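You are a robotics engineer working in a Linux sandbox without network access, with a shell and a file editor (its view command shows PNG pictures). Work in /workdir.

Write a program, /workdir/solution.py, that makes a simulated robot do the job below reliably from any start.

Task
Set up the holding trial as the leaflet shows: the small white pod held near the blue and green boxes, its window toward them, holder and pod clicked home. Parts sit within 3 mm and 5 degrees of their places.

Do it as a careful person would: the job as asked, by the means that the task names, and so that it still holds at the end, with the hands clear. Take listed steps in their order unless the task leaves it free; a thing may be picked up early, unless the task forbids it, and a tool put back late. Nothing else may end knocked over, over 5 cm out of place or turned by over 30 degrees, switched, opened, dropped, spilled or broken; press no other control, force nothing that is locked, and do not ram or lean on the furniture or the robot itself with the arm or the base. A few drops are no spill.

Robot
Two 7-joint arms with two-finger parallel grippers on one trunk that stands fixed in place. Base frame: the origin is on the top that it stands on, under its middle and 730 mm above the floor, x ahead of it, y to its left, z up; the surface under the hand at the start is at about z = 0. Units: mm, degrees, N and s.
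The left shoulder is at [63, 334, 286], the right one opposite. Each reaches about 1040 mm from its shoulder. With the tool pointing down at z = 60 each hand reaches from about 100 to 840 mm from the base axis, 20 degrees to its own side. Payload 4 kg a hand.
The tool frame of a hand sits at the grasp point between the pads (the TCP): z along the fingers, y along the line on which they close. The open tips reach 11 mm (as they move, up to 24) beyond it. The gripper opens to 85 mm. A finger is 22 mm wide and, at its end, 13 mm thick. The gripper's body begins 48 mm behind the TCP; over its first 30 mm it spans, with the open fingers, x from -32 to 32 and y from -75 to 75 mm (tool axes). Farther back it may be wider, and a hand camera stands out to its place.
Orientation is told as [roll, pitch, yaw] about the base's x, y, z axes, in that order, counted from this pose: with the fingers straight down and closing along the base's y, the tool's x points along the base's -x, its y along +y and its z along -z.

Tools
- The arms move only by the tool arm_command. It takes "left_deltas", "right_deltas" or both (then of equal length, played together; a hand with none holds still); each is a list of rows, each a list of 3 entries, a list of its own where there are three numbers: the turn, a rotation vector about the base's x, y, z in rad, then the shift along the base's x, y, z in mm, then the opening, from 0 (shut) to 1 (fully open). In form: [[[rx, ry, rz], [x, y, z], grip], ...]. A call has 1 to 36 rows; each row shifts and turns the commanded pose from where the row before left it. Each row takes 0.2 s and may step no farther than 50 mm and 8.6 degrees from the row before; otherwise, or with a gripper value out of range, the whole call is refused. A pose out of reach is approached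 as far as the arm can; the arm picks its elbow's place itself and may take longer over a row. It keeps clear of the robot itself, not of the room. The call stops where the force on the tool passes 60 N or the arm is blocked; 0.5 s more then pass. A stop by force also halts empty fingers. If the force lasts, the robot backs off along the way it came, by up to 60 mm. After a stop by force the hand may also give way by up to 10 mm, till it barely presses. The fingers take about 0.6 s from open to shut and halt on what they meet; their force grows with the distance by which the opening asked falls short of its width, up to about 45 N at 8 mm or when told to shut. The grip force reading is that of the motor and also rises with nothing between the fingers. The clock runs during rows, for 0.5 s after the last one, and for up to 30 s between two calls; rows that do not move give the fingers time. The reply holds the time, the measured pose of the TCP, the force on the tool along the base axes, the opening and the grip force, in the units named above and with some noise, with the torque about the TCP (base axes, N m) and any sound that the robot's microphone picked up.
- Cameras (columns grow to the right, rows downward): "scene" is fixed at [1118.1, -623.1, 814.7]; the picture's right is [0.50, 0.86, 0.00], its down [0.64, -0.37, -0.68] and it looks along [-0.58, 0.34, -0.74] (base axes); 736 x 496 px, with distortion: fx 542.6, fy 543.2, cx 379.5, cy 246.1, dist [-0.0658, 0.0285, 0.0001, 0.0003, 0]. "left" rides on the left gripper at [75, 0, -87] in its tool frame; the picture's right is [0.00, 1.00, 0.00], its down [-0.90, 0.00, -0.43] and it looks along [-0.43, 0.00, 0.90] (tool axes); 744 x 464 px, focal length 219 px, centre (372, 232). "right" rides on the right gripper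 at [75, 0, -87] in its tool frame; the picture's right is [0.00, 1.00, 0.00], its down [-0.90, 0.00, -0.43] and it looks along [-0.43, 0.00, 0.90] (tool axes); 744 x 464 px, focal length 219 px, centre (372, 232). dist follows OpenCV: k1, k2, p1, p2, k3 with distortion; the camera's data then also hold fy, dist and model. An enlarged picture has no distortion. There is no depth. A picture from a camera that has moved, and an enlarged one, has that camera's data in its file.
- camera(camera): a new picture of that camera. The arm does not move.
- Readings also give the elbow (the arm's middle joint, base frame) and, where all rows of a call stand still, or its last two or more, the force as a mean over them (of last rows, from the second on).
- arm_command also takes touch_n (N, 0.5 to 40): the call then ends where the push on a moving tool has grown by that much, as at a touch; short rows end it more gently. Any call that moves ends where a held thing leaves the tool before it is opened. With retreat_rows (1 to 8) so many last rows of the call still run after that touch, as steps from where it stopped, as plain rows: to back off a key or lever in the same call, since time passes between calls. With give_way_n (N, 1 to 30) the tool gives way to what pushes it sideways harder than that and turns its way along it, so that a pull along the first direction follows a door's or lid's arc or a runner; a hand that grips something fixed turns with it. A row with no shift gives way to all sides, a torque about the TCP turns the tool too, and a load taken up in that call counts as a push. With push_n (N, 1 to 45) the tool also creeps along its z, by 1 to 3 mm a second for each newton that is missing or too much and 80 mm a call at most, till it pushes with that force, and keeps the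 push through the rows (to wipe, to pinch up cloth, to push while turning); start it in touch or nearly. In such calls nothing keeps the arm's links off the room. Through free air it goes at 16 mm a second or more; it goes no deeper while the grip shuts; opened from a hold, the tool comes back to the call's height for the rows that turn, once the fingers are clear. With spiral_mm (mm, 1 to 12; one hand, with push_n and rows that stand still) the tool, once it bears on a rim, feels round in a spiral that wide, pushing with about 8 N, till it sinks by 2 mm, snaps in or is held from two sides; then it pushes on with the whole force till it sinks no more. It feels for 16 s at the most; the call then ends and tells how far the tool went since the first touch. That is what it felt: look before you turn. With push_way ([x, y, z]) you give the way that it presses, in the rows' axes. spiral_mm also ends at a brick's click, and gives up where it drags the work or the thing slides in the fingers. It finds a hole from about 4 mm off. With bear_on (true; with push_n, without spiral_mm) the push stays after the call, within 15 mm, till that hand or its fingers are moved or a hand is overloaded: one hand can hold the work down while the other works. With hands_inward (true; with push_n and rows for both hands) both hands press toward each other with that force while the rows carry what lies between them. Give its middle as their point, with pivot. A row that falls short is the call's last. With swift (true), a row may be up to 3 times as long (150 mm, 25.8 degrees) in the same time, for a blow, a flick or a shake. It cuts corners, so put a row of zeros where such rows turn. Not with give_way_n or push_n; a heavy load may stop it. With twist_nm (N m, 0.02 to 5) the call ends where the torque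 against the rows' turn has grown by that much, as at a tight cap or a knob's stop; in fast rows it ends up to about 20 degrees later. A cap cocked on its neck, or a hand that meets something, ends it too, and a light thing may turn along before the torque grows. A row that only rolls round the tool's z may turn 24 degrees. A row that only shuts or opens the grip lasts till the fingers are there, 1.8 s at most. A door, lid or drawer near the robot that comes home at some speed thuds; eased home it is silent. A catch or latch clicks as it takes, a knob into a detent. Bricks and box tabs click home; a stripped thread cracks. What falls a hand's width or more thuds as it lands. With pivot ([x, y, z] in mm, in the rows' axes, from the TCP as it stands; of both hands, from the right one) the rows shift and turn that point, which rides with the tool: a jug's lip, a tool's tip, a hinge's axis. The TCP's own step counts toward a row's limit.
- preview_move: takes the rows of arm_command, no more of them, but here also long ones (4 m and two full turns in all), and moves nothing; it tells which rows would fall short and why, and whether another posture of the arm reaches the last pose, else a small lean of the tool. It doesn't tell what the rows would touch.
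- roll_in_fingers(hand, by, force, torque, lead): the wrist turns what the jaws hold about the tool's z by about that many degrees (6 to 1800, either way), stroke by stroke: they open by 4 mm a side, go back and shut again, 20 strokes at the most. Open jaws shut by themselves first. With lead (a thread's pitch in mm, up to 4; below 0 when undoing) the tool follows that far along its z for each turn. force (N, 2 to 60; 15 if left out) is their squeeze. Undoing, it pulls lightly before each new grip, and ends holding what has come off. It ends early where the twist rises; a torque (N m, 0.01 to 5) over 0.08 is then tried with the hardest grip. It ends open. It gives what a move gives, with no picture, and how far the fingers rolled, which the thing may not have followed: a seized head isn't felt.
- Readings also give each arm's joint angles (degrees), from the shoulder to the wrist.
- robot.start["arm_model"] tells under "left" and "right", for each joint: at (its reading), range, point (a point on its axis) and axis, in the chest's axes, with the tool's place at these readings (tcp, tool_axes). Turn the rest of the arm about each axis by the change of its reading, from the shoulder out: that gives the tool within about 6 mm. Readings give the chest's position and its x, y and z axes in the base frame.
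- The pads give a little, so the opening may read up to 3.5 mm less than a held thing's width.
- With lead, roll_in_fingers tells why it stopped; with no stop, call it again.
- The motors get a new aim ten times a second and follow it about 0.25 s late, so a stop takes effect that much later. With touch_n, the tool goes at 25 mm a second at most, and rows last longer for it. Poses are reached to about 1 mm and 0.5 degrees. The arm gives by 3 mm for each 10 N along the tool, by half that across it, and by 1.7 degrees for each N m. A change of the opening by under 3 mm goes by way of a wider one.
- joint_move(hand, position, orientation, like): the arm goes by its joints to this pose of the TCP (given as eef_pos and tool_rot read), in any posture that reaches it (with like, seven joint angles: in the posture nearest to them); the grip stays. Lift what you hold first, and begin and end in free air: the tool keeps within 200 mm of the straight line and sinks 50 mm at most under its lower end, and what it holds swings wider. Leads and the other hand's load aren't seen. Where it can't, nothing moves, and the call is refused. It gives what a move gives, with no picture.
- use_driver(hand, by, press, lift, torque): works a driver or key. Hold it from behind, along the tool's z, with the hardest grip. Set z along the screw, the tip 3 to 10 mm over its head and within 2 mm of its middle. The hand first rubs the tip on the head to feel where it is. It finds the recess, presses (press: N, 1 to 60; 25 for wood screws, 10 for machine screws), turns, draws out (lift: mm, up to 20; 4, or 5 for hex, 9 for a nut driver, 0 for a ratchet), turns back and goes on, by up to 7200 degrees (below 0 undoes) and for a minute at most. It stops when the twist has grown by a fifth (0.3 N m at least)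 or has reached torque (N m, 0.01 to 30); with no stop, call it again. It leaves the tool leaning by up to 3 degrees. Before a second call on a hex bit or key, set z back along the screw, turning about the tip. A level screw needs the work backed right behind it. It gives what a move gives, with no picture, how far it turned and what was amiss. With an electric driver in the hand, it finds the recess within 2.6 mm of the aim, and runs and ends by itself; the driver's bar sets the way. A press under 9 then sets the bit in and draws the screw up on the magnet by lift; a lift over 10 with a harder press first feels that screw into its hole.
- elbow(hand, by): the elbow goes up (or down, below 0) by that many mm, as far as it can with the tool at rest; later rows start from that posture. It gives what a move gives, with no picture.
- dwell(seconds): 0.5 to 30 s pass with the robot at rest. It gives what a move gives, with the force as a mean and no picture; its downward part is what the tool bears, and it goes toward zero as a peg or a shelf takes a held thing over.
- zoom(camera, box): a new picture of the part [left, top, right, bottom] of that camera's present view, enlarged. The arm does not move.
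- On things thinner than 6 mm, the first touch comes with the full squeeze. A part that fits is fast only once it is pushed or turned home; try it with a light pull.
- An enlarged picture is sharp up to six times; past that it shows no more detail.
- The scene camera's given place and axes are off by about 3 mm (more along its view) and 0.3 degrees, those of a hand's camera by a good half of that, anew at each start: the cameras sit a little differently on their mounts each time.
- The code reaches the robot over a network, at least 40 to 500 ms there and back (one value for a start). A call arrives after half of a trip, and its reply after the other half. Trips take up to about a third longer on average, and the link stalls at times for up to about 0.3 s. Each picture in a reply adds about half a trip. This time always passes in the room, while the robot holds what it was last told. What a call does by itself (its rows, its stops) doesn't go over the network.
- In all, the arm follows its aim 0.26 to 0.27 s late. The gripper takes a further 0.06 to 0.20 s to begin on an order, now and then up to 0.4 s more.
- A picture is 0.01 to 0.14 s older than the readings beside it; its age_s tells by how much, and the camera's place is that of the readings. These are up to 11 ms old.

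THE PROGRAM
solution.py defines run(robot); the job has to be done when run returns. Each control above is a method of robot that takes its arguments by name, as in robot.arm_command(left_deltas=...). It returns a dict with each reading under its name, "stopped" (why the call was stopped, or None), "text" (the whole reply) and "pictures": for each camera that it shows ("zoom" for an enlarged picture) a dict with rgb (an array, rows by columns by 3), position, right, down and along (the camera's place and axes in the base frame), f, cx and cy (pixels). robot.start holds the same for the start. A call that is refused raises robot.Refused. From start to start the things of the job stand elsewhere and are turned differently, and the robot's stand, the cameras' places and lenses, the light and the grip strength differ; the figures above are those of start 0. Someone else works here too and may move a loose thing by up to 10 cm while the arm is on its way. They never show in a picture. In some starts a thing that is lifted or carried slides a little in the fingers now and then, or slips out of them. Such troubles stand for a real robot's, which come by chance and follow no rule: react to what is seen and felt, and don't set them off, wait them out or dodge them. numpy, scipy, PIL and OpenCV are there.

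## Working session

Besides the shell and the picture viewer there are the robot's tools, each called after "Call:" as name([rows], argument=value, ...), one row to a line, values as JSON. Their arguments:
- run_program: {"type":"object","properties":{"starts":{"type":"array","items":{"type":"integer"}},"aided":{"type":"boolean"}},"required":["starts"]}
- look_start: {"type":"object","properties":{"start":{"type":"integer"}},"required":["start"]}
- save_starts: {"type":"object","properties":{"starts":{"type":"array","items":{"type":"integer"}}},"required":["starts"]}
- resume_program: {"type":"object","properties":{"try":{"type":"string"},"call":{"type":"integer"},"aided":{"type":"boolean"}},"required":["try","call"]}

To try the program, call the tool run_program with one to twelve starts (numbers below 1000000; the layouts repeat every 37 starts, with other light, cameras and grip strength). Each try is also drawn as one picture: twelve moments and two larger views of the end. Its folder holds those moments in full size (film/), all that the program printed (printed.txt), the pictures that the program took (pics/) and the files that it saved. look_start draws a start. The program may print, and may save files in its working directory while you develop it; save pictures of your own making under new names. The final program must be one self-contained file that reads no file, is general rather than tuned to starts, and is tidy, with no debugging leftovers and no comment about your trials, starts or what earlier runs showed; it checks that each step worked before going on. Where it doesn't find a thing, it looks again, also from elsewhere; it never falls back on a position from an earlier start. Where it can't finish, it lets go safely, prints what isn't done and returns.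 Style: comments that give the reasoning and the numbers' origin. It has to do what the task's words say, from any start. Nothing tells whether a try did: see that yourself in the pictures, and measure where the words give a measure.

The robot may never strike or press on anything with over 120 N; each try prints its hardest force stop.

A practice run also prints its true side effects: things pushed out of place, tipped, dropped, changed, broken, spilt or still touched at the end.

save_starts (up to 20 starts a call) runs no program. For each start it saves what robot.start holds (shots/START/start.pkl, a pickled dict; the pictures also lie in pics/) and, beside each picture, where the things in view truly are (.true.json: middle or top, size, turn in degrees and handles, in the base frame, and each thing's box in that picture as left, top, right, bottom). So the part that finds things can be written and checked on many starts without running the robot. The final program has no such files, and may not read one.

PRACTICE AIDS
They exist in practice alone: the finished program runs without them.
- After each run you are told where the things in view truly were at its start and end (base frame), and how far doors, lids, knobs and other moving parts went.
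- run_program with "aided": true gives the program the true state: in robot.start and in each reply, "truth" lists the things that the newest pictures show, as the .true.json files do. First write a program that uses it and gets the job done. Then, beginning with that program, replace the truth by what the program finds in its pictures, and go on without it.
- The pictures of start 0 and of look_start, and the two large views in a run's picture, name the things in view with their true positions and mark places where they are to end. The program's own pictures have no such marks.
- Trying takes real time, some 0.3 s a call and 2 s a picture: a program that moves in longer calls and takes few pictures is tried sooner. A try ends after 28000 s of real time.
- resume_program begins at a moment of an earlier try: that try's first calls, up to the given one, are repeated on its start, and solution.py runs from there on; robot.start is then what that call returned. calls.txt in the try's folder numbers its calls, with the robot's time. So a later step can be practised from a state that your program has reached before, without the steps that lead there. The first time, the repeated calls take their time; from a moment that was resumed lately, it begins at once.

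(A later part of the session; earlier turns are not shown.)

```bash
cd /workdir && cat src/30_vision.py
```

```text
# ------------------------------------------------------------------------------ vision

FAINT = 0.06  # Contrast (log of brightness, over three channels) of an edge that half counts.
RANDOM = np.random.default_rng(0)


def camera_pose(picture):
    """A camera's frame has x to the picture's right, y down it and z along the view."""
    axes = np.array([picture["right"], picture["down"], picture["along"]], float).T
    return frame(Rotation.from_matrix(axes).as_matrix(), picture["position"])


def white_of(rgb):
    """The table's colour: the bright end of the pixels that are close to grey."""
    pixels = rgb.reshape(-1, 3).astype(float)
    pixels = pixels[pixels.max(1) < 1.45 * pixels.min(1)]
    light = pixels.sum(1)
    return np.median(pixels[light >= np.percentile(light, 75)], axis=0)


def ramp(value, low, high):
    return np.clip((value - low) / (high - low), 0, 1)


class View:
    """A picture with its camera's pose. blinds: (pose, boxes) of the robot's parts in view."""

    def __init__(self, picture, camera, white, blinds=()):
        self.camera, self.white, self.blinds = camera, white, list(blinds)
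        self.f, self.centre = picture["f"], np.array([picture["cx"], picture["cy"]])
        self.rgb = np.ascontiguousarray(picture["rgb"])
        self.size = np.array(self.rgb.shape[1::-1])
        # In the logarithm a step counts by its ratio, in shade as in light.
        self.log = cv2.GaussianBlur(np.log(self.rgb.astype(np.float32) + 15), (0, 0), 0.7)
        self.maps = {}

    @property
    def eye(self):
        return self.camera[:3, 3]

    def local(self, points):
        return (points - self.eye) @ self.camera[:3, :3]

    def project(self, points):
        local = self.local(points)
        return local[..., :2] / np.maximum(local[..., 2:], 1e-3) * self.f + self.centre

    def scale(self, points):
        """Pixels to a millimetre at these points."""
        return self.f / np.maximum(self.local(points)[..., 2], 30)

    def sees(self, points, others):
        """Whether the points are in the picture and not behind the robot or the other things."""
        pixels = self.project(points)
        seen = ((pixels > 2) & (pixels < self.size - 2)).all(-1)
        seen[seen] = ~hidden(points[seen], self.eye, self.blinds + others)
        return seen

    def sees_on(self, shape, poses, points, others):
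        """The same for points of a thing at each of its poses, where it may hide them itself."""
        eyes = apply(inverse(poses), self.eye)[..., None, :]
        points = np.broadcast_to(points, poses.shape[:-2] + points.shape)
        return self.sees(apply(poses, points), others) & ~pierced(points, eyes, shape.boxes)

    def lookup(self, image, points, shifts=np.zeros((1, 3))):
        """The map's values at the points (all but the last axis), for each shift of them."""
        local = self.local(points).astype(np.float32)
        shifts = (shifts @ self.camera[:3, :3]).astype(np.float32)
        x, y, z = (local[..., k, None] + shifts[:, k] for k in range(3))
        z = np.float32(self.f) / np.maximum(z, 1)
        u = np.clip(x * z + np.float32(self.centre[0]), 0, self.size[0] - 1).astype(np.int32)
        v = np.clip(y * z + np.float32(self.centre[1]), 0, self.size[1] - 1).astype(np.int32)
        return image.ravel().take(v * np.int32(self.size[0]) + u)

    def directions(self, blur):
        """Edges as complex numbers: size up to 1 by contrast, angle twice that of their normal.

        Doubling the angle makes an edge the same whichever of its sides is the brighter.
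        """
        step = max(0, round(2 * np.log2(blur / 0.7)))
        if step not in self.maps:
            blur = 0.7 * 2 ** (step / 2)
            smooth = cv2.GaussianBlur(self.log, (0, 0), blur * 0.7)
            dv, du = np.gradient(smooth * np.float32(2.5 * blur), axis=(0, 1))
            slope = du + 1j * dv
            field = (slope ** 2).sum(2) / ((abs(slope) ** 2).sum(2) + FAINT ** 2)
            self.maps[step] = field.astype(np.complex64)
        return self.maps[step]

    def colour(self, name):
        """How well each pixel shows the colour (0 to 1), with the table's colour as white."""
        if name not in self.maps:
            smooth = cv2.GaussianBlur(self.rgb.astype(np.float32), (0, 0), 0.8)
            r, g, b = np.moveaxis(smooth / self.white + 0.04, 2, 0)
            light = (r + g + b) / 3
            tint = np.maximum(np.maximum(r, g), b) / np.minimum(np.minimum(r, g), b)
            grey = ramp(tint, 1.6, 1.3)
            rules = {"green": lambda: ramp(g / np.maximum(r, b), 1.15, 1.35),
                     "blue": lambda: ramp(b / np.maximum(r, g), 1.25, 1.5),
                     "orange": lambda: ramp(r / np.maximum(g, b), 1.25, 1.55),
                     "yellow": lambda: ramp(np.minimum(r, g) / b, 1.3, 1.7) * ramp(r / g, 1.7, 1.4),
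                     "black": lambda: ramp(light, 0.55, 0.35),
                     "dark": lambda: ramp(light, 0.8, 0.62) * grey,
                     "white": lambda: ramp(light, 0.4, 0.58) * grey,
                     "pale corner": self.pale_corners}
            self.maps[name] = rules[name]().astype(np.float32)
        return self.maps[name]

    def pale_corners(self):
        """Marks a white thing on the white table: light, with edges of several directions."""
        span = 14 * self.scale(self.eye * (1, 1, 0) + self.camera[:3, 2] * (1, 1, 0))
        field = self.directions(1.0)
        strength = ndimage.gaussian_filter(abs(field), span)
        one_way = abs(ndimage.gaussian_filter(field, span))
        white = ndimage.gaussian_filter(self.colour("white"), span)
        return ramp(strength - one_way, 0.03, 0.4) * ramp(white, 0.45, 0.75)

    def normals(self, points, ways):
        """Unit normals in the picture of edges through these points."""
        along = unit(self.project(points + 0.1 * ways) - self.project(points))
        return along[..., ::-1] * (-1, 1)

    def nearest_edges(self, points, ways, reach):
        """Seeks an edge across each given one, within reach (mm).

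        Returns how far off it lies (mm), the way (base axes) in which the point must move
        to get there, and a weight by the contrast found.
        """
        pixels, normal = self.project(points), self.normals(points, ways)
        scale = self.scale(points)
        span = max(2, int(np.ceil(reach * np.median(scale))))
        steps = np.arange(-span - 2, span + 3)
        profile = 0
        for aside in (-1.5, 0, 1.5):
            line = pixels + aside * normal[:, ::-1] * (-1, 1) - 0.5
            at = (line[:, None] + normal[:, None] * steps[:, None]).astype(np.float32)
            profile += cv2.remap(self.log, at, None, cv2.INTER_LINEAR,
                                 borderMode=cv2.BORDER_REPLICATE) / 3
        slope = np.linalg.norm(profile[:, 2:] - profile[:, :-2], axis=2)
        before, here, after = slope[:, :-2], slope[:, 1:-1], slope[:, 2:]
        steps = steps[2:-2]
        # A faint edge close by beats a strong one at the end of the reach.
        worth = here / (here + 2 * FAINT) * np.exp(-(steps / span) ** 2)
        worth *= (here >= before) & (here >= after)
        pick = np.arange(len(points)), worth.argmax(1)
        bend = np.minimum(before[pick] - 2 * here[pick] + after[pick], -1e-6)
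        offset = steps[pick[1]] + np.clip((before[pick] - after[pick]) / (2 * bend), -0.5, 0.5)
        weight = (worth[pick] > 0) * here[pick] ** 2 / (here[pick] ** 2 + FAINT ** 2)
        depthward = -(normal * (pixels - self.centre)).sum(1) / self.f
        return offset / scale, np.c_[normal, depthward] @ self.camera[:3, :3].T, weight


def tally(shape, poses, views, others, blur, shifts=np.zeros((1, 3)), dense=False):
    """Counts what the views show of the thing at each pose and each shift of it.

    Returns how many edge points are there within about blur (mm), how many should be,
    and the same two counts for the spots' colours.
    """
    points, ways = shape.dense if dense else shape.sparse
    edges, colours = np.zeros((2, len(poses), len(shifts)))
    edges_due, colours_due = np.zeros((2, len(poses), 1))
    placed, spots = apply(poses, points), apply(poses, shape.spots)
    placed_ways = ways @ np.swapaxes(poses[:, :3, :3], 1, 2)
    for view in views:
        seen = view.sees_on(shape, poses, points, others)
        if not seen.any():
            continue
        field = view.directions(blur * np.median(view.scale(placed[seen])))
        normal = view.normals(placed[seen], placed_ways[seen]) @ (1, -1j)
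        found = view.lookup(field, placed[seen], shifts)
        found = (found * (normal[:, None] ** 2).astype(np.complex64)).real
        ends = np.cumsum(seen.sum(1))
        sums = np.vstack([np.zeros(len(shifts)), np.cumsum(np.maximum(found, -0.2), axis=0)])
        edges += sums[ends] - sums[ends - seen.sum(1)]
        edges_due += seen.sum(1, keepdims=True)
        seen = view.sees_on(shape, poses, shape.spots, others)
        colours_due += seen.sum(1, keepdims=True)
        for name in set(shape.spot_colours):
            own = shape.spot_colours == name
            found = view.lookup(view.colour(name), spots[:, own], shifts)
            colours += (found * seen[:, own, None]).sum(1)
    return edges, edges_due, colours, colours_due


def match(counts, points):
    """The share of the edges times the share of the colours that are there, from 0 to 1."""
    edges, edges_due, colours, colours_due = counts
    # The added terms hold down a pose at which next to nothing could be seen.
    return edges / (edges_due + 0.06 * len(points)) * (colours + 0.25) / (colours_due + 0.5)


def rate(shape, poses, views, others, blur, shifts):
    return match(tally(shape, poses, views, others, blur, shifts), shape.sparse[0])


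class Fit:
    """A pose of a thing, and how well the views bear it out.

    match says whether the thing is there. evidence chooses between poses that look alike:
    each mm of edge counts for the pose if it is there and against it if not, a spot as 10 mm.
    """

    def __init__(self, shape, pose, views, others):
        counts = [count.item() for count in tally(shape, pose[None], views, others, 0.4, dense=True)]
        edges, edges_due, colours, colours_due = counts
        self.pose, self.match = pose, match(counts, shape.dense[0])
        self.in_view = edges_due / len(shape.dense[0])
        self.evidence = (edges - 0.3 * edges_due) * shape.spacing + (colours - 0.8 * colours_due) * 10


def refine(shape, pose, views, others, reaches, leeway=(20, 20, 20, 20, 20, 20), mount=False):
    """Fits the pose to the nearest edges by least squares, with a reach that narrows.

    leeway: how far (degrees about, then mm along the thing's own axes) the given pose is
    likely off. With mount, the camera's place on the hand is fitted too; the views are
    corrected and the correction is returned with the pose.
    """
    start, change = pose, np.zeros(12)
    spread = np.r_[np.radians(leeway[:3]), leeway[3:], np.radians([0.2] * 3), [1.5] * 3]
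    cameras, free = [view.camera for view in views], 12 if mount else 6
    for reach in reaches:
        slopes, offsets, weights = [], [], []
        for view in views:
            seen = view.sees_on(shape, pose, shape.dense[0], others)
            if seen.sum() < 5:
                continue
            own, ways = shape.dense[0][seen], shape.dense[1][seen]
            points = apply(pose, own)
            offset, way, weight = view.nearest_edges(points, ways @ pose[:3, :3].T, reach)
            by_thing, by_camera = way @ pose[:3, :3], -way @ view.camera[:3, :3]
            slopes.append(np.c_[np.cross(own - shape.middle, by_thing), by_thing,
                                np.cross(view.local(points), by_camera), by_camera])
            offsets.append(offset)
            # An edge is good to about 0.3 mm and half a pixel, and five neighbours err alike.
            weights.append(weight / (0.3 ** 2 + (0.5 / view.scale(points)) ** 2) / 5)
        if not slopes:
            break
        slope, offset, weight = (np.concatenate(v) for v in (slopes, offsets, weights))
        slope, prior, step = slope[:, :free], 1 / spread[:free] ** 2, np.zeros(free)
        for _ in range(4):
            trusted = slope.T * weight / (1 + ((offset - slope @ step) / (0.35 * reach)) ** 2)
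            step = np.linalg.solve(trusted @ slope + np.diag(prior),
                                   trusted @ offset - prior * change[:free])
        change[:free] += step
        pose = start @ twisted(change[:6], shape.middle)
        for view, camera in zip(views, cameras):
            view.camera = camera @ twisted(change[6:])
    return (pose, twisted(change[6:])) if mount else pose


def flat_grid(half_width, pitch):
    line = np.arange(-half_width, half_width + pitch / 2, pitch)
    return np.array([(x, y, 0) for x in line for y in line])


def sightings(shape, views, others, places, floors, count):
    """Those of the places (on the table) over which the views agree on the key colour."""
    heights = apply(shape.resting(np.array(shape.rests)), shape.key_point)[:, 2]
    # The blur, 6 mm, covers the cameras' errors and peaks in the middle of a patch.
    images = [cv2.GaussianBlur(view.colour(shape.key_colour), (0, 0), 6 * view.f / view.eye[2])
              for view in views]
    best = np.zeros(len(places))
    for height in np.unique(np.round(np.add.outer(heights, floors), -1)):
        points, total, votes = places + height * Z, 0, 0
        for view, image in zip(views, images):
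            seen = view.sees(points, others)
            total += seen * np.log(view.lookup(image, points)[:, 0] + 0.01)
            votes += seen
        agreed = np.exp(total / np.maximum(votes, 1)) * np.minimum(votes / 2, 1) ** 2
        best = np.maximum(best, agreed)
    found = []
    while len(found) < count and best.max() > 0.03:
        near = np.linalg.norm(places - places[best.argmax()], axis=1) < 0.8 * min(shape.radius, 50)
        found.append(np.average(places[near], axis=0, weights=best[near] ** 2))
        best[near] = 0
    return found


def bare_table(views, others, places):
    """Those of the places that are white table for 70 mm all round."""
    points, white, votes = places[:, None] + flat_grid(70, 35), 0, 0
    for view in views:
        seen = view.sees(points, others)
        white += seen * view.lookup(view.colour("white"), points)[..., 0]
        votes += seen
    return places[(white > 0.7 * votes).all(1)]


def search(shape, views, others, keys, floors=(0,), guesses=(), askew=False):
    """Fits of the thing with its key point over one of the keys, the best first.

    Every way to rest (with askew, any turn at all) is tried in a grid of places. The best
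    few and the guesses are tipped at random, since a thing may lean, and fitted to the edges.
    """
    pitch = 4 if shape.radius < 200 else 7
    headings = np.linspace(0, 360, int(6.3 * shape.radius / (2.2 * pitch)), endpoint=False)
    rotations = np.array([turn(Z, headings) @ rest for rest in shape.rests]).reshape(-1, 3, 3)
    if askew:
        rotations = Rotation.random(1500, RANDOM).as_matrix()
    grid, rough = flat_grid(5 * pitch, pitch), []
    for key, floor in itertools.product(keys, floors):
        poses = shape.resting(rotations, floor)
        poses = moved(poses, (key - apply(poses, shape.key_point)) * (1, 1, 0))
        for batch in np.array_split(poses, len(poses) // 200 + 1):
            scores = rate(shape, batch, views, others, 0.55 * pitch, grid)
            rough += zip(scores.max(1), moved(batch, grid[scores.argmax(1)]))
    chosen = []
    for _, pose in sorted(rough, key=lambda entry: -entry[0]):
        if len(chosen) == 4 + len(keys):
            break
        fresh = all(np.hypot(*shape.error(pose, other @ alike)) > 22
                    for other in chosen for alike in shape.alike)
        if fresh and fits_in(shape, pose, others, 8):
            chosen.append(pose)
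    leeway = {LEAFLET: (1, 1, 1, 10, 10, 10), PLATE: (0.3, 0.3, 10, 10, 10, 1)}.get(shape, [10] * 6)
    fits = []
    for pose in chosen + list(guesses):
        if shape in PARTS:
            pose = jiggle(shape, pose, views, others, (8, 8, 5, 3, 3, 4))
        pose = refine(shape, pose, views, others, np.array([1.2, 0.8, 0.5]) * pitch, leeway)
        for variant in pose @ shape.alike:
            variant = refine(shape, variant, views, others, (3, 2, 1.2, 0.8), leeway)
            if fits_in(shape, variant, others, 8):
                fits.append(Fit(shape, variant, views, others))
    return sorted(fits, key=lambda fit: -fit.evidence)


def fits_in(shape, pose, others, slack):
    """Whether the thing, give or take slack mm, is neither in the table nor in another thing."""
    return lowest(pose, shape.boxes) > -slack and all(
        gap(pose[None], shape.boxes, *solid)[0] > -slack for solid in others)


def jiggle(shape, pose, views, others, spread, axes=np.eye(3)):
    """The best of random poses round this one, in rounds that narrow.

    spread: degrees about, then mm along the given axes.
    """
    spread = np.r_[np.radians(spread[:3]), spread[3:]]
    for narrow, blur in ((1, 2.0), (0.6, 1.6), (0.35, 1.1)):
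        changes = RANDOM.normal(size=(150, 6)) * spread * narrow
        changes[0] = 0
        changes = np.c_[changes[:, :3] @ axes.T, changes[:, 3:] @ axes.T]
        poses = twisted(changes, apply(pose, shape.middle)) @ pose
        shifts = np.vstack([np.zeros(3), RANDOM.normal(size=(24, 3)) * spread[3:] * narrow]) @ axes.T
        scores = rate(shape, poses, views, others, blur, shifts)
        best, shift = np.unravel_index(scores.argmax(), scores.shape)
        pose = moved(poses[best], shifts[shift])
    return pose
```

```bash
cd /workdir && cat src/40_kinematics.py src/50_planning.py
```

```text
# -------------------------------------------------------------------------- kinematics

DOWN = np.diag([-1.0, 1.0, -1.0])  # The tool's axes when all three angles read 0.

# Joints 4 and 6 keep off the stretched poses, where the arm can't follow a straight line.
# Joint 7 keeps off its stops, since near them the robot swings the elbow down sideways.
LOWEST = np.array([-120, -60, -170, 16, -150, 14, -158])
HIGHEST = np.array([120, 110, 170, 141, 150, 113, 158])


def tool_pose(reply, hand="right"):
    angles = Rotation.from_euler("xyz", reply[hand + "_tool_rot"], degrees=True)
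    return frame(angles.as_matrix() @ DOWN, reply[hand + "_eef_pos"])


class Kinematics:
    """The right arm's model. Postures are arrays of seven joint angles, in stacks."""

    def __init__(self, start):
        model = start["arm_model"]["right"]
        chest = frame(np.array(start["chest axes"]).T, start["chest position"])
        self.zero = np.array(model["at"])
        self.points = apply(chest, model["point"])
        self.axes = unit(np.array(model["axis"]) @ chest[:3, :3].T)
        self.tool = chest @ frame(np.array(model["tool_axes"]).T, model["tcp"])
        self.base = self.points[0] * (1, 1, 0)
        self.wrist_length = np.linalg.norm(self.tool[:3, 3] - self.points[5])

    def forward(self, postures):
        """The tool's poses, and the joints' places and axes."""
        chain, points, axes = np.eye(4), [], []
        for point, axis, angles in zip(self.points, self.axes, (postures - self.zero).T):
            rotation = turn(axis, angles)
            chain = chain @ frame(rotation, point - rotation @ point)
            points.append(apply(chain, point))
            axes.append(chain[..., :3, :3] @ axis)
        return chain @ self.tool, np.stack(points, -2), np.stack(axes, -2)

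    def solve(self, poses, seeds=None):
        """Postures with the elbow straight up (joint 3 at 0), and how far inside the limits.

        That margin is in degrees, and below 0 for a pose out of reach.
        """
        if seeds is None:
            wrist = apply(poses, -self.wrist_length * Z) - self.base
            seeds = np.tile([0.0, 35, 0, 85, 0, 60, 0], (len(poses), 1))
            seeds[:, 0] = np.degrees(np.arctan2(wrist[:, 1], wrist[:, 0]) * self.axes[0, 2])
            tools, _, axes = self.forward(seeds)
            seeds[:, 6] = np.degrees((turn_between(tools, poses) * axes[:, 6]).sum(1))
        postures, free = np.array(seeds, float), [0, 1, 3, 4, 5, 6]
        lever = 300.0  # mm that count like a radian: about the hand's length.
        for _ in range(16):
            tools, points, axes = self.forward(postures)
            error = np.c_[turn_between(tools, poses) * lever, poses[:, :3, 3] - tools[:, :3, 3]]
            swing = np.cross(axes, tools[:, None, :3, 3] - points)
            slopes = np.concatenate([axes * lever, swing], axis=2)[:, free]
            damped = slopes @ np.swapaxes(slopes, 1, 2) + 100 * np.eye(6)
            step = np.degrees(np.linalg.solve(damped, slopes @ error[..., None])[..., 0])
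            postures[:, free] += step / np.maximum(1, abs(step).max(1, keepdims=True) / 25)
            postures[:, 3] = np.maximum(postures[:, 3], 5)
        postures = (postures + 180) % 360 - 180
        margin = np.minimum(postures - LOWEST, HIGHEST - postures).min(1)
        return postures, np.where(np.linalg.norm(error, axis=1) < 1, margin, -99)
# ---------------------------------------------------------------------------- planning

MAT = 4  # The parts mat is this thick; the fingers treat the whole table as that high.
HEADROOM = 135  # The empty hand travels above the tallest part, wherever that has been put.
PLAY = 14  # The fingers open this much wider than the part, to go round it or to let go.
BACK = frame(place=(0, 0, -60))  # From a grasp to where the fingers are clear of the part.
LIFT = 30  # A gripped part first rises this far: out of the deepest hole, 18 mm.
STEEPEST = 62  # Tilted farther from straight down, the hand's body is too near the table.

# A camera that looks straight down, with the top of its picture toward x.
DOWNWARD = np.array([[0, -1, 0], [-1, 0, 0], [0, 0, -1.0]])


def tilt(tools):
    return np.degrees(np.arccos(np.clip(-tools[..., 2, 2], -1, 1)))


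@functools.cache
def grasps_of(part):
    """For each way to close on the part: its width, tool poses in its frame and their costs."""
    sets = []
    for axis, held in part.grips:
        width = held[1, axis] - held[0, axis]
        closing, along = np.eye(3)[axis], np.eye(3)[axis - 1]
        square = np.c_[np.cross(closing, along), closing, along]
        rotations = turn(closing, np.arange(0, 360, 10)) @ square
        rotations = np.concatenate([rotations, rotations @ turn(Z, 180)])
        deepest = 0.6 * np.delete(held[1] - held[0], axis).min()
        tips = [(aside, 0, depth - finger_reach(width))
                for aside in (0, -10, 10, -22, 22) for depth in np.linspace(-deepest, deepest, 13)]
        poses = (frame(rotations, held.mean(0))[:, None] @ frame(place=tips)).reshape(-1, 4, 4)
        pad = apply(poses, [(x, 0, finger_reach(width) - z)
                            for x in range(-10, 11, 4) for z in range(1, 38, 2)])
        touching = ((pad >= held[0]) & (pad <= held[1])).all(2)
        area = 4 * 2 * touching.sum(1)
        centre = (pad * touching[..., None]).sum(1) / np.maximum(touching.sum(1), 1)[:, None]
        # A wide contact holds best, and one in line with the part's middle pushes it straight.
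        lever = np.linalg.norm((centre - part.middle) * (1, 1, 0.2), axis=1)
        keep = area >= 56
        for boxes, least in ((gripper_boxes(width)[2:], 5), (gripper_boxes(width + 6)[:2], 1.5),
                             (swept_gripper(width + PLAY), 1.5)):
            keep[keep] = gap(poses[keep], boxes, np.eye(4), part.boxes) > least
        sets.append((width, poses[keep], 500 / area[keep] + lever[keep] / 8))
    return sets


def swept_gripper(width):
    """The room that the gripper passes through on its way from BACK."""
    return gripper_boxes(width) + [BACK[:3, 3], (0, 0, 0)]


class Room:
    """Where things stand, and the viewpoints, grasps and ways that keep clear of them.

    A load is what moves with the tool: a list of (pose in the tool frame, boxes).
    """

    def __init__(self, model):
        self.model, self.poses = model, {}
        self.bare = np.zeros((0, 3))  # Places on the table at which a part may be set down.
        column = np.array([box(46, 46, (0, 340))])
        mast = np.array([box(80, 80, (0, 130)), box(25, 25, (0, 900))])
        self.robot = [(frame(place=model.base), column), (np.eye(4), mast),
                      (frame(place=model.base * (1, -1, 1)), column)]

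    def solids(self, *without):
        """The known things, and the robot's own columns and mast."""
        return self.robot + [(pose, shape.boxes) for shape, pose in self.poses.items()
                             if shape not in without]

    def seat(self, part):
        parent, origin = SEATS[part]
        return self.poses[parent] @ frame(place=origin)

    def clearance(self, tools, load, *without):
        """The least gap, up to 40 mm, between the load at each tool pose and all else."""
        least = np.full(len(tools), 40.0)
        for offset, boxes in load:
            poses = tools @ offset
            least = np.minimum(least, lowest(poses, boxes) - MAT)
            for pose, solid in self.solids(*without):
                near = gap(poses, hull(boxes), pose, hull(solid)) < least
                if near.any():
                    least[near] = np.minimum(least[near], gap(poses[near], boxes, pose, solid))
        return least

    def reach(self, tools, seeds=None):
        """As Kinematics.solve, but out of reach too where the arm would touch the leaflet."""
        postures, margin = self.model.solve(tools, seeds)
        if LEAFLET in self.poses:
            pose, joints = self.poses[LEAFLET], self.model.forward(postures)[1]
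            links = np.concatenate([np.linspace(joints[:, 3], joints[:, end], 5, endpoint=False)
                                    for end in (1, 5)])
            link = np.array([box(48, 48, 48)])  # The arm is 92 mm thick.
            room = gap(frame(pose[:3, :3], links.reshape(-1, 3)), link, pose, LEAFLET.boxes)
            margin[room.reshape(len(links), -1).min(0) < 10] = -99
        return postures, margin

    def strain(self, tools, width, part):
        """What it costs to grip or let go of the part at each tool pose; infinite if it can't be."""
        costs, able = tilt(tools) / 10, tilt(tools) < STEEPEST
        if able.any():
            hand = np.concatenate([gripper_boxes(width)[:2], swept_gripper(width + PLAY)])
            room = self.clearance(tools[able], [(np.eye(4), hand)], part)
            costs[able] += 3 * ramp(room, 10, 0)
            able[able] = room > 2
        for way in (tools, tools @ BACK, moved(tools, LIFT * Z)):
            if able.any():
                margin = self.reach(way[able])[1]
                costs[able] += ramp(margin, 8, 0)
                able[able] = margin > 0
        return np.where(able, costs, np.inf)

    def cheapest(self, part, width, grasps, costs, targets):
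        """The best of the grasps with the best of the targets: (cost, grasp, target), or None.

        targets: poses for the part, and their costs.
        """
        tools = (targets[0][:, None] @ grasps).reshape(-1, 4, 4)
        costs = np.add.outer(targets[1], costs).ravel()
        hopes = np.where(tilt(tools) < STEEPEST, costs + tilt(tools) / 10, np.inf)
        order, best = np.argsort(hopes)[:min(np.isfinite(hopes).sum(), 4000)], (np.inf, None)
        for first in range(0, len(order), 250):
            batch = order[first:first + 250]
            if hopes[batch[0]] > best[0] - 1:
                break
            totals = costs[batch] + self.strain(tools[batch], width, part)
            best = min(best, (totals.min(), batch[totals.argmin()]), key=lambda entry: entry[0])
        if best[1] is not None:
            return best[0], grasps[best[1] % len(grasps)], targets[0][best[1] // len(grasps)]

    def transfer(self, part, targets):
        """How to take the part to one of the targets: (width, grasp, target), or None."""
        plans = []
        for width, grasps, costs in grasps_of(part):
            costs = costs + self.strain(self.poses[part] @ grasps, width, part)
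            able = np.isfinite(costs)
            plan = self.cheapest(part, width, grasps[able], costs[able], targets)
            if plan:
                plans.append((plan[0], width, *plan[1:]))
        return min(plans, key=lambda plan: plan[0])[1:] if plans else None

    def seats(self, part):
        """The part's poses in its seat, as targets."""
        return self.seat(part) @ part.same, np.zeros(len(part.same))

    def stops(self, part, now):
        """Targets on the bare table, near where the part is now and in easy reach.

        Upright is best. Failing that, another face must come down, to get on from there.
        """
        radii = np.linalg.norm(self.bare - self.model.base, axis=1)
        spots = self.bare[(radii > 300) & (radii < 620)]
        elbow_room = [(np.eye(4), np.array([box(60, 60, (50, 60))]))]
        rooms = self.clearance(frame(place=spots), elbow_room, part)
        costs = np.linalg.norm(spots - now[:3, 3], axis=1) / 150 + 4 * ramp(rooms, 40, 0)
        chosen = []
        for index in np.argsort(costs):
            apart = all(np.linalg.norm(spots[index] - spots[other]) > 90 for other in chosen)
            if len(chosen) < 3 and apart and rooms[index] > 10:
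                chosen.append(index)
        poses, prices = [], []
        for rest in ANY_FACE if part is not HOLDER else part.rests:
            up = max((rest @ same[:3, :3])[2, 2] for same in part.same)
            price = 0 if up > 0.9 else 12 * (1 - up) + 6 * (rest[2] @ now[2, :3] > 0.9)
            turned = part.resting(turn(Z, np.arange(0, 360, 30)) @ rest)
            for index in chosen:
                # The wrist leans easily to the sides, so a part should lie across the arm's reach.
                lengthwise = abs(turned[:, :3, 2] @ unit(spots[index] - self.model.base))
                poses += list(moved(turned, spots[index]))
                prices += list(price + costs[index] + 4 * lengthwise + RANDOM.random(len(turned)))
        return np.reshape(poses, (-1, 4, 4)), np.array(prices)

    def viewpoint(self, shape, pose, mount, posture, used):
        """A tool pose for a close look, unlike those used (camera poses) for this thing so far."""
        middle, cameras, costs = apply(pose, shape.middle), [], []
        for slant, distance in itertools.product((-45, -30, -15, 20, 35, 50), (220, 280, 350)):
            # The fingers begin just under the picture's centre, so the thing must be above it.
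            above = np.degrees(np.arcsin(shape.radius / distance)) - 3
            headings = turn(Z, np.arange(0, 360, 30))
            eyes = middle + distance * headings @ turn(Y, -slant) @ Z
            cameras += list(frame(headings @ turn(Y, above - slant) @ DOWNWARD, eyes))
            costs += [distance / 100 + abs(abs(slant) - 35) / 20] * len(eyes)
        cameras, costs = np.array(cameras), np.array(costs)
        tools, eyes, hand = cameras @ inverse(mount), cameras[:, :3, 3], gripper_boxes(WIDEST)
        postures, margin = self.reach(tools)
        room = self.clearance(tools, [(np.eye(4), hand)])
        able = (margin > 3) & (room > 30) & (lowest(tools, hand) > HEADROOM)
        if not able.any():
            raise Setback(f"the {shape.name} can't be seen from close by")
        points = apply(pose, shape.sparse[0][::3])
        costs += 8 * hidden(points, eyes[:, None], self.solids(shape)).mean(1)
        costs += abs(postures - posture).max(1) / 150
        for camera in used:
            cosine = unit(eyes - middle) @ unit(camera[:3, 3] - middle)
            costs += 6 * np.exp(-(np.degrees(np.arccos(np.clip(cosine, -1, 1))) / 35) ** 2)
            costs += 2 * np.exp(-(angle_between(cameras, camera) / 60) ** 2)
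        return tools[able][costs[able].argmin()]

    def route(self, start, goal, load, floor):
        """Three runs of poses: up, across and down. The load crosses as little over floor as it can.

        The lower a part is carried, the less it bounces if it slips out.
        """
        for least, more in itertools.product((18, 9, 3), (0, 20, 45, 75, 110, 150, 200)):
            tops = [self.raised(end, load, floor + more) for end in (start, goal)]
            if any(top is None for top in tops):
                continue
            for across in self.crossings(*tops):
                bottom = min(lowest(across @ offset, boxes).min() for offset, boxes in load)
                if bottom > floor - 8 and self.clearance(across, load).min() > least:
                    return tops[0][None], across, goal[None]
        raise Setback("there is no clear way for the hand")

    def raised(self, tool, load, level):
        """The pose with the load up at that level: straight up, or aslant where the reach ends."""
        rise = level - min(lowest(tool @ offset, boxes) for offset, boxes in load)
        if rise <= 0:
            return tool
        inward = unit((self.model.base - tool[:3, 3]) * (1, 1, 0))
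        tops = moved(tool, rise * (Z + np.outer((0, 0.3, -0.3, 0.6, -0.6, 1), inward)))
        for top in tops[self.reach(tops)[1] > -2]:
            room = self.clearance(np.array([tool, *line(tool, top, 8)]), load)
            if room.min() >= min(room[0] - 0.5, 6):
                return top

    def crossings(self, start, goal):
        """Ways from one pose to the other within reach: straight, then as the joints swing.

        The hand turns as the joints do, since the short way round may be past a joint's stop.
        """
        ends = self.model.solve(np.array([start, goal]))[0]
        count = max(abs(ends[1] - ends[0]).max() / 6, np.linalg.norm(goal[:3, 3] - start[:3, 3]) / 25)
        postures = np.linspace(*ends, int(count) + 2)
        swung = self.model.forward(postures)[0]
        swung[0], swung[-1] = start, goal
        straight = frame(swung[:, :3, :3], np.linspace(start[:3, 3], goal[:3, 3], len(swung)))
        for poses in (straight, swung):
            # The limits have 5 degrees to spare, and the hand may already stand in them.
            if self.reach(poses[1:], postures[1:])[1].min() > -4:
                yield poses
```

```bash
cd /workdir && cat src/60_arm.py src/70_job.py
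```

```text
# --------------------------------------------------------------------------------- arm

MOST_ROWS = 36


def row(start, end, opening):
    return [turn_between(start, end).tolist(), (end[:3, 3] - start[:3, 3]).tolist(), opening]


class Arm:
    """Drives the right arm and takes pictures with its camera."""

    def __init__(self, robot):
        self.robot, self.reply, self.model = robot, robot.start, Kinematics(robot.start)
        # Rows add to the commanded pose, about which the tool wanders by up to 1 mm.
        self.aim, self.opening = self.pose, WIDEST
        self.wide = robot.start["pictures"]["right"]
        self.mount = inverse(self.pose) @ camera_pose(self.wide)
        self.white = None
        self.snapped = False  # Whether a catch was last heard to take rather than to let go.

    @property
    def pose(self):
        return tool_pose(self.reply)

    @property
    def posture(self):
        return np.array(self.reply["right_joint angles"])

    @property
    def width(self):
        return self.reply["right_width"]

    def call(self, control, **arguments):
        """Uses one of the robot's moves. Returns why it was stopped, or None."""
        try:
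            self.reply = getattr(self.robot, control)(**arguments)
        except self.robot.Refused as refusal:
            raise Setback(f"{control} was refused: {refusal}") from None
        for sound in re.findall("snap|pop", str(self.reply.get("heard"))):
            self.snapped = sound == "snap"
        if self.reply["stopped"]:
            self.aim = self.pose
        return self.reply["stopped"]

    def run_rows(self, poses, **options):
        """One row to each of the poses. Returns why they were stopped, or None."""
        for first in range(0, len(poses), MOST_ROWS):
            path = [self.aim, *poses[first:first + MOST_ROWS]]
            rows = [row(a, b, self.opening / WIDEST) for a, b in itertools.pairwise(path)]
            self.aim = path[-1]
            if stopped := self.call("arm_command", right_deltas=rows, **options):
                return stopped

    def follow(self, *runs):
        """Goes through runs of poses in free air, at up to 140 mm a second."""
        poses = [self.aim]
        for run in runs:
            for pose in run:
                poses += list(line(poses[-1], pose, 28))
            poses.append(poses[-1])  # The arm is a row late; without a pause it cuts the corner.
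        if stopped := self.run_rows(poses[1:]):
            raise Setback(stopped)
        if np.linalg.norm(self.pose[:3, 3] - self.aim[:3, 3]) > 8:
            self.aim = self.pose
            raise Setback("the arm fell short")

    def feel(self, goal, force):
        """Goes straight to the goal, and tells whether a touch of that force ended it."""
        return bool(self.run_rows(line(self.aim, goal, 4), touch_n=force))

    def press_home(self, force):
        """Feels round for the hole that is below the held part, and pushes it down into that."""
        self.run_rows([self.aim] * 3, push_n=force, push_way=[0, 0, -1], spiral_mm=3)
        self.aim = self.pose

    def open_to(self, width):
        self.opening = min(width, WIDEST)
        self.run_rows([self.aim])

    def take_posture(self, tool):
        """Goes to the pose by the joints, with the elbow straight up as the plans assume."""
        angles = Rotation.from_matrix(tool[:3, :3] @ DOWN).as_euler("xyz", degrees=True)
        self.aim = tool
        if stopped := self.call("joint_move", hand="right", position=tool[:3, 3].tolist(),
                                orientation=angles.tolist(),
                                like=self.model.solve(tool[None])[0][0].tolist()):
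            raise Setback(stopped)

    def make_room(self):
        """Lifts both hands above the leaflet, and parks the left one before its own column."""
        left = tool_pose(self.reply, "left")
        parked = frame(left[:3, :3], self.model.base * (1, -1, 1) + (360, -30, 350))
        raised = moved(self.aim, max(350 - self.aim[2, 3], 0) * Z)
        count = len(line(left, parked, 40)) + 3
        rows = [[[0, 0, 0], ((end - start)[:3, 3] / count).tolist(), 1]
                for start, end in ((left, parked), (self.aim, raised))]
        self.aim = raised
        self.call("arm_command", left_deltas=rows[:1] * count, right_deltas=rows[1:] * count)

    def look(self, points=None):
        """A view from the hand at rest: the whole picture, or enlarged to hold the points."""
        self.call("dwell", seconds=0.5)
        tool = self.pose
        camera = tool @ self.mount
        if points is None:
            picture = self.robot.camera(camera="right")["pictures"]["right"]
            self.white = white_of(picture["rgb"])
        else:
            whole = View(self.wide, camera, None)
            pixels = np.clip(whole.project(points), 0, whole.size)
            share = np.clip((np.ptp(pixels, axis=0) / whole.size).max(), 1 / 6, 1)  # Sharp to 6x.
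            half = share * whole.size / 2
            middle = np.clip((pixels.min(0) + pixels.max(0)) / 2, half, whole.size - half)
            part = np.r_[middle - half, middle + half].round().astype(int).tolist()
            picture = self.robot.zoom(camera="right", box=part)["pictures"]["zoom"]
        # The camera doesn't see itself or its bracket, the gripper's last two boxes.
        return View(picture, camera, self.white, [(tool, gripper_boxes(self.width)[:-2])])
# --------------------------------------------------------------------------------- job

THERE = 0.25  # The least match at which a thing counts as seen.
DECIDED = 60  # The lead in evidence, as mm of edge, that settles which way round a part is.
SEATED = (2.0, 3.0)  # mm and degrees: inside the task's 3 and 5 by more than a fit errs.

# Rounds of overview poses: the bearing from the arm's column, the distance from it, and the
# way that the picture's top points (0 is outward). The fingers hide its lower half, and
# turned sideways it spans the whole reach.
OVERVIEWS = [[(-45, 400, 90), (-10, 400, 90), (15, 400, -90), (60, 400, -90)],
             [(75, 330, -90), (30, 300, 0), (-15, 330, 0), (-30, 480, -90), (-70, 330, 90)],
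             [(-30, 500, 90), (0, 520, -60), (30, 450, 120), (50, 330, 90)]]


def around(shape, pose, margin):
    """The corners of a thing's box, widened by the margin."""
    return apply(pose, corners(shape.bounds + [[-margin], [margin]]))


class Job:
    """The steps of the job, each of which checks its result or raises a Setback."""

    def __init__(self, robot):
        self.arm = Arm(robot)
        self.room = Room(self.arm.model)
        self.poses = self.room.poses
        self.leads = {part: [] for part in PARTS}  # Other poses at which the overview saw it.
        self.clicked = set()
        self.calibrated = False
        # The part in the hand, its pose in the tool frame, and its width between the fingers.
        self.held, self.hold, self.span = None, None, None

    # Getting about

    def load(self):
        if self.held:
            return [(np.eye(4), gripper_boxes(self.span)), (self.hold, self.held.boxes)]
        return [(np.eye(4), gripper_boxes(self.arm.opening))]

    def travel(self, goal):
        up, across, down = self.room.route(self.arm.aim, goal, self.load(),
                                           25 if self.held else HEADROOM)
        if self.held:
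            self.arm.follow(up, across, down)
            self.check_grip()
        else:
            self.arm.follow(up, across)
            # Rows let the elbow drift and leave the aim uncertain; this puts both right.
            self.arm.take_posture(across[-1])
            if across[-1][2, 3] > goal[2, 3]:
                self.arm.follow(down)

    def check_grip(self):
        # The pads give, so the opening may read up to 3.5 mm less than the part's width.
        if not -4 < self.arm.width - self.span < 3:
            raise Setback(f"the {self.held.name} is not between the fingers")

    # Looking

    def close_view(self, shape, pose, views):
        """A view of a thing from close by, from another side than the views so far."""
        self.arm.opening = WIDEST
        self.travel(self.room.viewpoint(shape, pose, self.arm.mount, self.arm.posture,
                                        [view.camera for view in views]))
        return self.arm.look(around(shape, pose, 14))

    def overview(self, stage=0):
        """Looks over the table from high up, and finds all that is not where it was."""
        views = []
        self.arm.opening = WIDEST
        for bearing, distance, heading in OVERVIEWS[stage]:
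            eye = self.arm.model.base + turn(Z, bearing) @ (distance, 0, 465)
            tool = frame(turn(Z, bearing + heading) @ DOWNWARD, eye) @ inverse(self.arm.mount)
            (self.travel if self.poses else self.arm.take_posture)(tool)
            views.append(self.arm.look())
        places = self.arm.model.base + (350, 50, 0) + flat_grid(640, 8)
        for shape, pose in list(self.poses.items()):
            if Fit(shape, pose, views, self.room.solids(shape)).match < THERE:
                del self.poses[shape]
        # Later rounds also try for a part that has landed on the plate or on the green box.
        floors = [(0,), (0, 15.5), (0, 15.5, 51)][stage]
        for shape in [PLATE, LEAFLET] + PARTS:
            if shape not in self.poses:
                self.spot(shape, views, places, floors if shape in PARTS else (0,))
        if PLATE not in self.poses:
            raise Setback("the plate is not to be seen")
        self.room.bare = bare_table(views, self.room.solids(), places[::5])

    def spot(self, shape, views, places, floors):
        """Searches overviews for a thing. It takes the best fit, and keeps the others as leads."""
        others = self.room.solids()
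        keys = sightings(shape, views, others, places, floors, 7 if shape is POD else 4)
        found = []
        for fit in search(shape, views, others, keys, floors):
            if fit.match > THERE and all(shape.error(fit.pose, pose)[0] > 30 for pose in found):
                found.append(fit.pose)
        if found:
            self.poses[shape], self.leads[shape] = found[0], found[1:3]

    def calibrate(self):
        """Fits the camera's true place on the hand, and the plate's pose, from four sides."""
        views = []
        for _ in range(4):
            views.append(self.close_view(PLATE, self.poses[PLATE], views))
        others = self.room.solids(PLATE)
        # The plate lies flat on the surface that the base frame starts from.
        pose = self.poses[PLATE]
        pose = frame(turn(Z, np.degrees(np.arctan2(pose[1, 0], pose[0, 0]))), pose[:3, 3] * (1, 1, 0))
        pose, correction = refine(PLATE, pose, views, others, (7, 5, 3, 2, 1.2, 1.2, 0.8, 0.8),
                                  (0.05, 0.05, 3, 10, 10, 0.1), mount=True)
        if Fit(PLATE, pose, views, others).match < 2 * THERE:
            del self.poses[PLATE]
            raise Setback("the plate is not where it seemed to be")
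        self.poses[PLATE], self.calibrated = pose, True
        self.arm.mount = self.arm.mount @ correction

    def examine(self, part, pose):
        """The part's exact pose if it is near this one, else None.

        It is looked at from two sides, and from more till it is clear which way round it is.
        """
        others, views = self.room.solids(part), []
        while len(views) < 4:
            views.append(self.close_view(part, pose, views))
            if len(views) < 2:
                continue
            keys = [apply(pose, part.key_point)]
            floors = {0, max(0, round(lowest(pose, part.boxes)))}
            fits = search(part, views, others, keys, floors, [pose])
            if fits and THERE / 2 < fits[0].match < 1.6 * THERE:
                fits = search(part, views, others, keys, floors, [fits[0].pose], askew=True)
            if not fits or fits[0].match < THERE:
                return None
            best, pose = fits[0], fits[0].pose
            rivals = [fit.evidence for fit in fits if part.error(fit.pose, pose)[1] > 30]
            if best.in_view > 0.7 and best.evidence > max(rivals, default=0) + DECIDED:
                break
        return pose

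    def find(self, part):
        """Makes sure of the part's pose, with new overviews if it is not where it was."""
        for stage in range(len(OVERVIEWS) + 1):
            while part in self.poses:
                pose = self.examine(part, self.poses[part])
                if pose is not None:
                    self.poses[part], self.leads[part] = pose, []
                    return
                del self.poses[part]
                if self.leads[part]:
                    self.poses[part] = self.leads[part].pop(0)
            if stage < len(OVERVIEWS):
                self.overview(stage)
        raise Setback(f"the {part.name} is not to be found")

    def confirm(self, shape, pose, view, leeway):
        """Takes the pose as fitted to the view, if that shows the thing within a few mm of it."""
        others = self.room.solids(shape)
        if self.held:
            others.append((self.arm.pose @ self.hold, self.held.boxes))
        fitted = refine(shape, pose, [view], others, (3, 2, 1.2, 0.8), leeway)
        if Fit(shape, fitted, [view], others).match < THERE or shape.error(fitted, pose)[0] > 4:
            raise Setback(f"the {shape.name} is not where it should be")
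        self.poses[shape] = fitted

    def measure_hold(self):
        """Fits the held part's pose in the hand. The flat pads let it slide and pivot only."""
        self.check_grip()
        part = self.held
        view = self.arm.look(around(part, self.arm.pose @ self.hold, 12))
        tool, others = self.arm.pose, self.room.solids()
        closing = abs(self.hold[1, :3]) > 0.9
        leeway = np.r_[np.where(closing, 10, 0.4), np.where(closing, 0.5, 10)]
        guesses = [tool @ self.hold]
        for size in (1, 1, 3, 3):
            spread = (0, 4 * size, 0, 3 * size, 0, 3 * size)
            guesses.append(jiggle(part, guesses[0], [view], others, spread, tool[:3, :3]))
        fits = [Fit(part, refine(part, guess, [view], others, (2, 1.2, 0.8, 0.6), leeway),
                    [view], others) for guess in guesses]
        best = max(fits, key=lambda fit: fit.evidence)
        self.check_grip()
        if best.match < THERE:
            raise Setback(f"the {part.name} can't be made out in the hand")
        self.hold = inverse(tool) @ best.pose

    # Handling

    def pick(self, part, width, grasp):
        self.arm.opening = min(width + PLAY, WIDEST)
        self.travel(self.poses[part] @ grasp @ BACK)
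        # Someone may have moved it while the arm was on its way.
        view = self.arm.look(around(part, self.poses[part], 10))
        self.confirm(part, self.poses[part], view, (0.5, 0.5, 1, 1, 1, 0.4))
        self.arm.follow([self.poses[part] @ grasp @ BACK])
        if self.arm.feel(self.poses[part] @ grasp, 6):
            raise Setback(f"the fingers met something on their way round the {part.name}")
        self.held, self.hold, self.span = part, inverse(grasp), width
        self.arm.open_to(0)
        self.check_grip()
        del self.poses[part]
        self.clicked.discard(part)
        self.arm.snapped = False
        self.arm.follow([moved(self.arm.aim, LIFT * Z)])
        self.measure_hold()

    def bring_down(self, target):
        """Carries the held part over the target and lowers it till it touches."""
        part = self.held
        heights = np.arange(20, 80, 5)
        clear = self.room.clearance(moved(target, np.outer(heights, Z)), [(np.eye(4), part.boxes)])
        above = moved(target, heights[np.argmax(clear >= min(14, clear.max()))] * Z)
        self.travel(above @ inverse(self.hold))
        self.measure_hold()  # It may have slid on the way.
        tool = target @ inverse(self.hold)
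        if np.isinf(self.room.strain(tool[None], self.span, part)[0]):
            raise Setback(f"the {part.name} has slid too far in the fingers")
        self.arm.follow([above @ inverse(self.hold)])
        self.arm.feel(moved(tool, -3 * Z), 3)
        self.check_grip()

    def release(self):
        part, self.poses[self.held] = self.held, self.arm.pose @ self.hold
        self.arm.open_to(self.span + PLAY)
        self.held = None
        self.arm.follow([self.arm.aim @ BACK])
        return part

    def insert(self, target):
        """Seats the held part, lets go and looks whether it sits right."""
        part, parent = self.held, SEATS[self.held][0]
        for _ in range(4):
            self.bring_down(target)
            self.arm.press_home(20 if part in CLICKING else 8)
            if part in CLICKING and not self.arm.snapped and self.height_over(target) < 8:
                self.arm.press_home(32)
            self.measure_hold()
            if abs(self.height_over(target)) < SEATED[0] and (part not in CLICKING or self.arm.snapped):
                break
            self.arm.follow([moved(self.arm.aim, LIFT * Z)])
        else:
            raise Setback(f"the {part.name} doesn't go into the {parent.name}")
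        self.release()
        if part in CLICKING and self.arm.snapped:
            self.clicked.add(part)
        view = self.arm.look(around(part, target, 10))
        self.confirm(part, target, view, (0.5, 0.5, 1, 1, 1, 0.4))

    def height_over(self, target):
        return (self.arm.pose @ self.hold)[2, 3] - target[2, 3]

    def step(self, part):
        """Takes the part to its seat or, if no grasp does for both, to a stop on the way."""
        self.find(part)
        plan = self.room.transfer(part, self.room.seats(part))
        if plan:
            self.pick(part, *plan[:2])
            self.insert(plan[2])
            return
        plan = self.room.transfer(part, self.room.stops(part, self.poses[part]))
        if not plan:
            raise Setback(f"the {part.name} can't be gripped where it is")
        self.pick(part, *plan[:2])
        self.bring_down(plan[2])
        self.release()

    def free_hand(self):
        """After a setback: sets down what is still held, and draws the hand back."""
        part = self.held
        if part and -4 < self.arm.width - self.span < 3 and part not in self.poses:
            stops = self.room.stops(part, self.arm.pose @ self.hold)
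            plan = self.room.cheapest(part, self.span, inverse(self.hold)[None], [0], stops)
            self.bring_down(plan[2])
            self.release()
        elif part:
            self.held = None
            self.arm.open_to(self.span + PLAY)
            self.arm.feel(self.arm.aim @ BACK, 10)

    def done(self, part):
        parent = SEATS[part][0]
        if part not in self.poses or parent not in self.poses:
            return False
        if parent in PARTS and not self.done(parent) or part in CLICKING and part not in self.clicked:
            return False
        return np.less(part.error(self.poses[part], self.room.seat(part)), SEATED).all()

    def undone(self):
        return [part for part in PARTS if not self.done(part)]

    def finish(self):
        self.arm.make_room()
        fresh = False
        for attempt in range(24):
            try:
                self.free_hand()
                if not fresh:
                    self.overview(0 if PLATE in self.poses else attempt % len(OVERVIEWS))
                    fresh = True
                if not self.calibrated:
                    self.calibrate()
                if self.undone():
                    self.step(self.undone()[0])
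                else:
                    return
            except Setback as setback:
                print("Setback:", setback)
                fresh = False


def run(robot):
    job = Job(robot)
    job.finish()
    for part in job.undone():
        print(f"Not done: the {part.name} is not home in the {SEATS[part][0].name}.")
```

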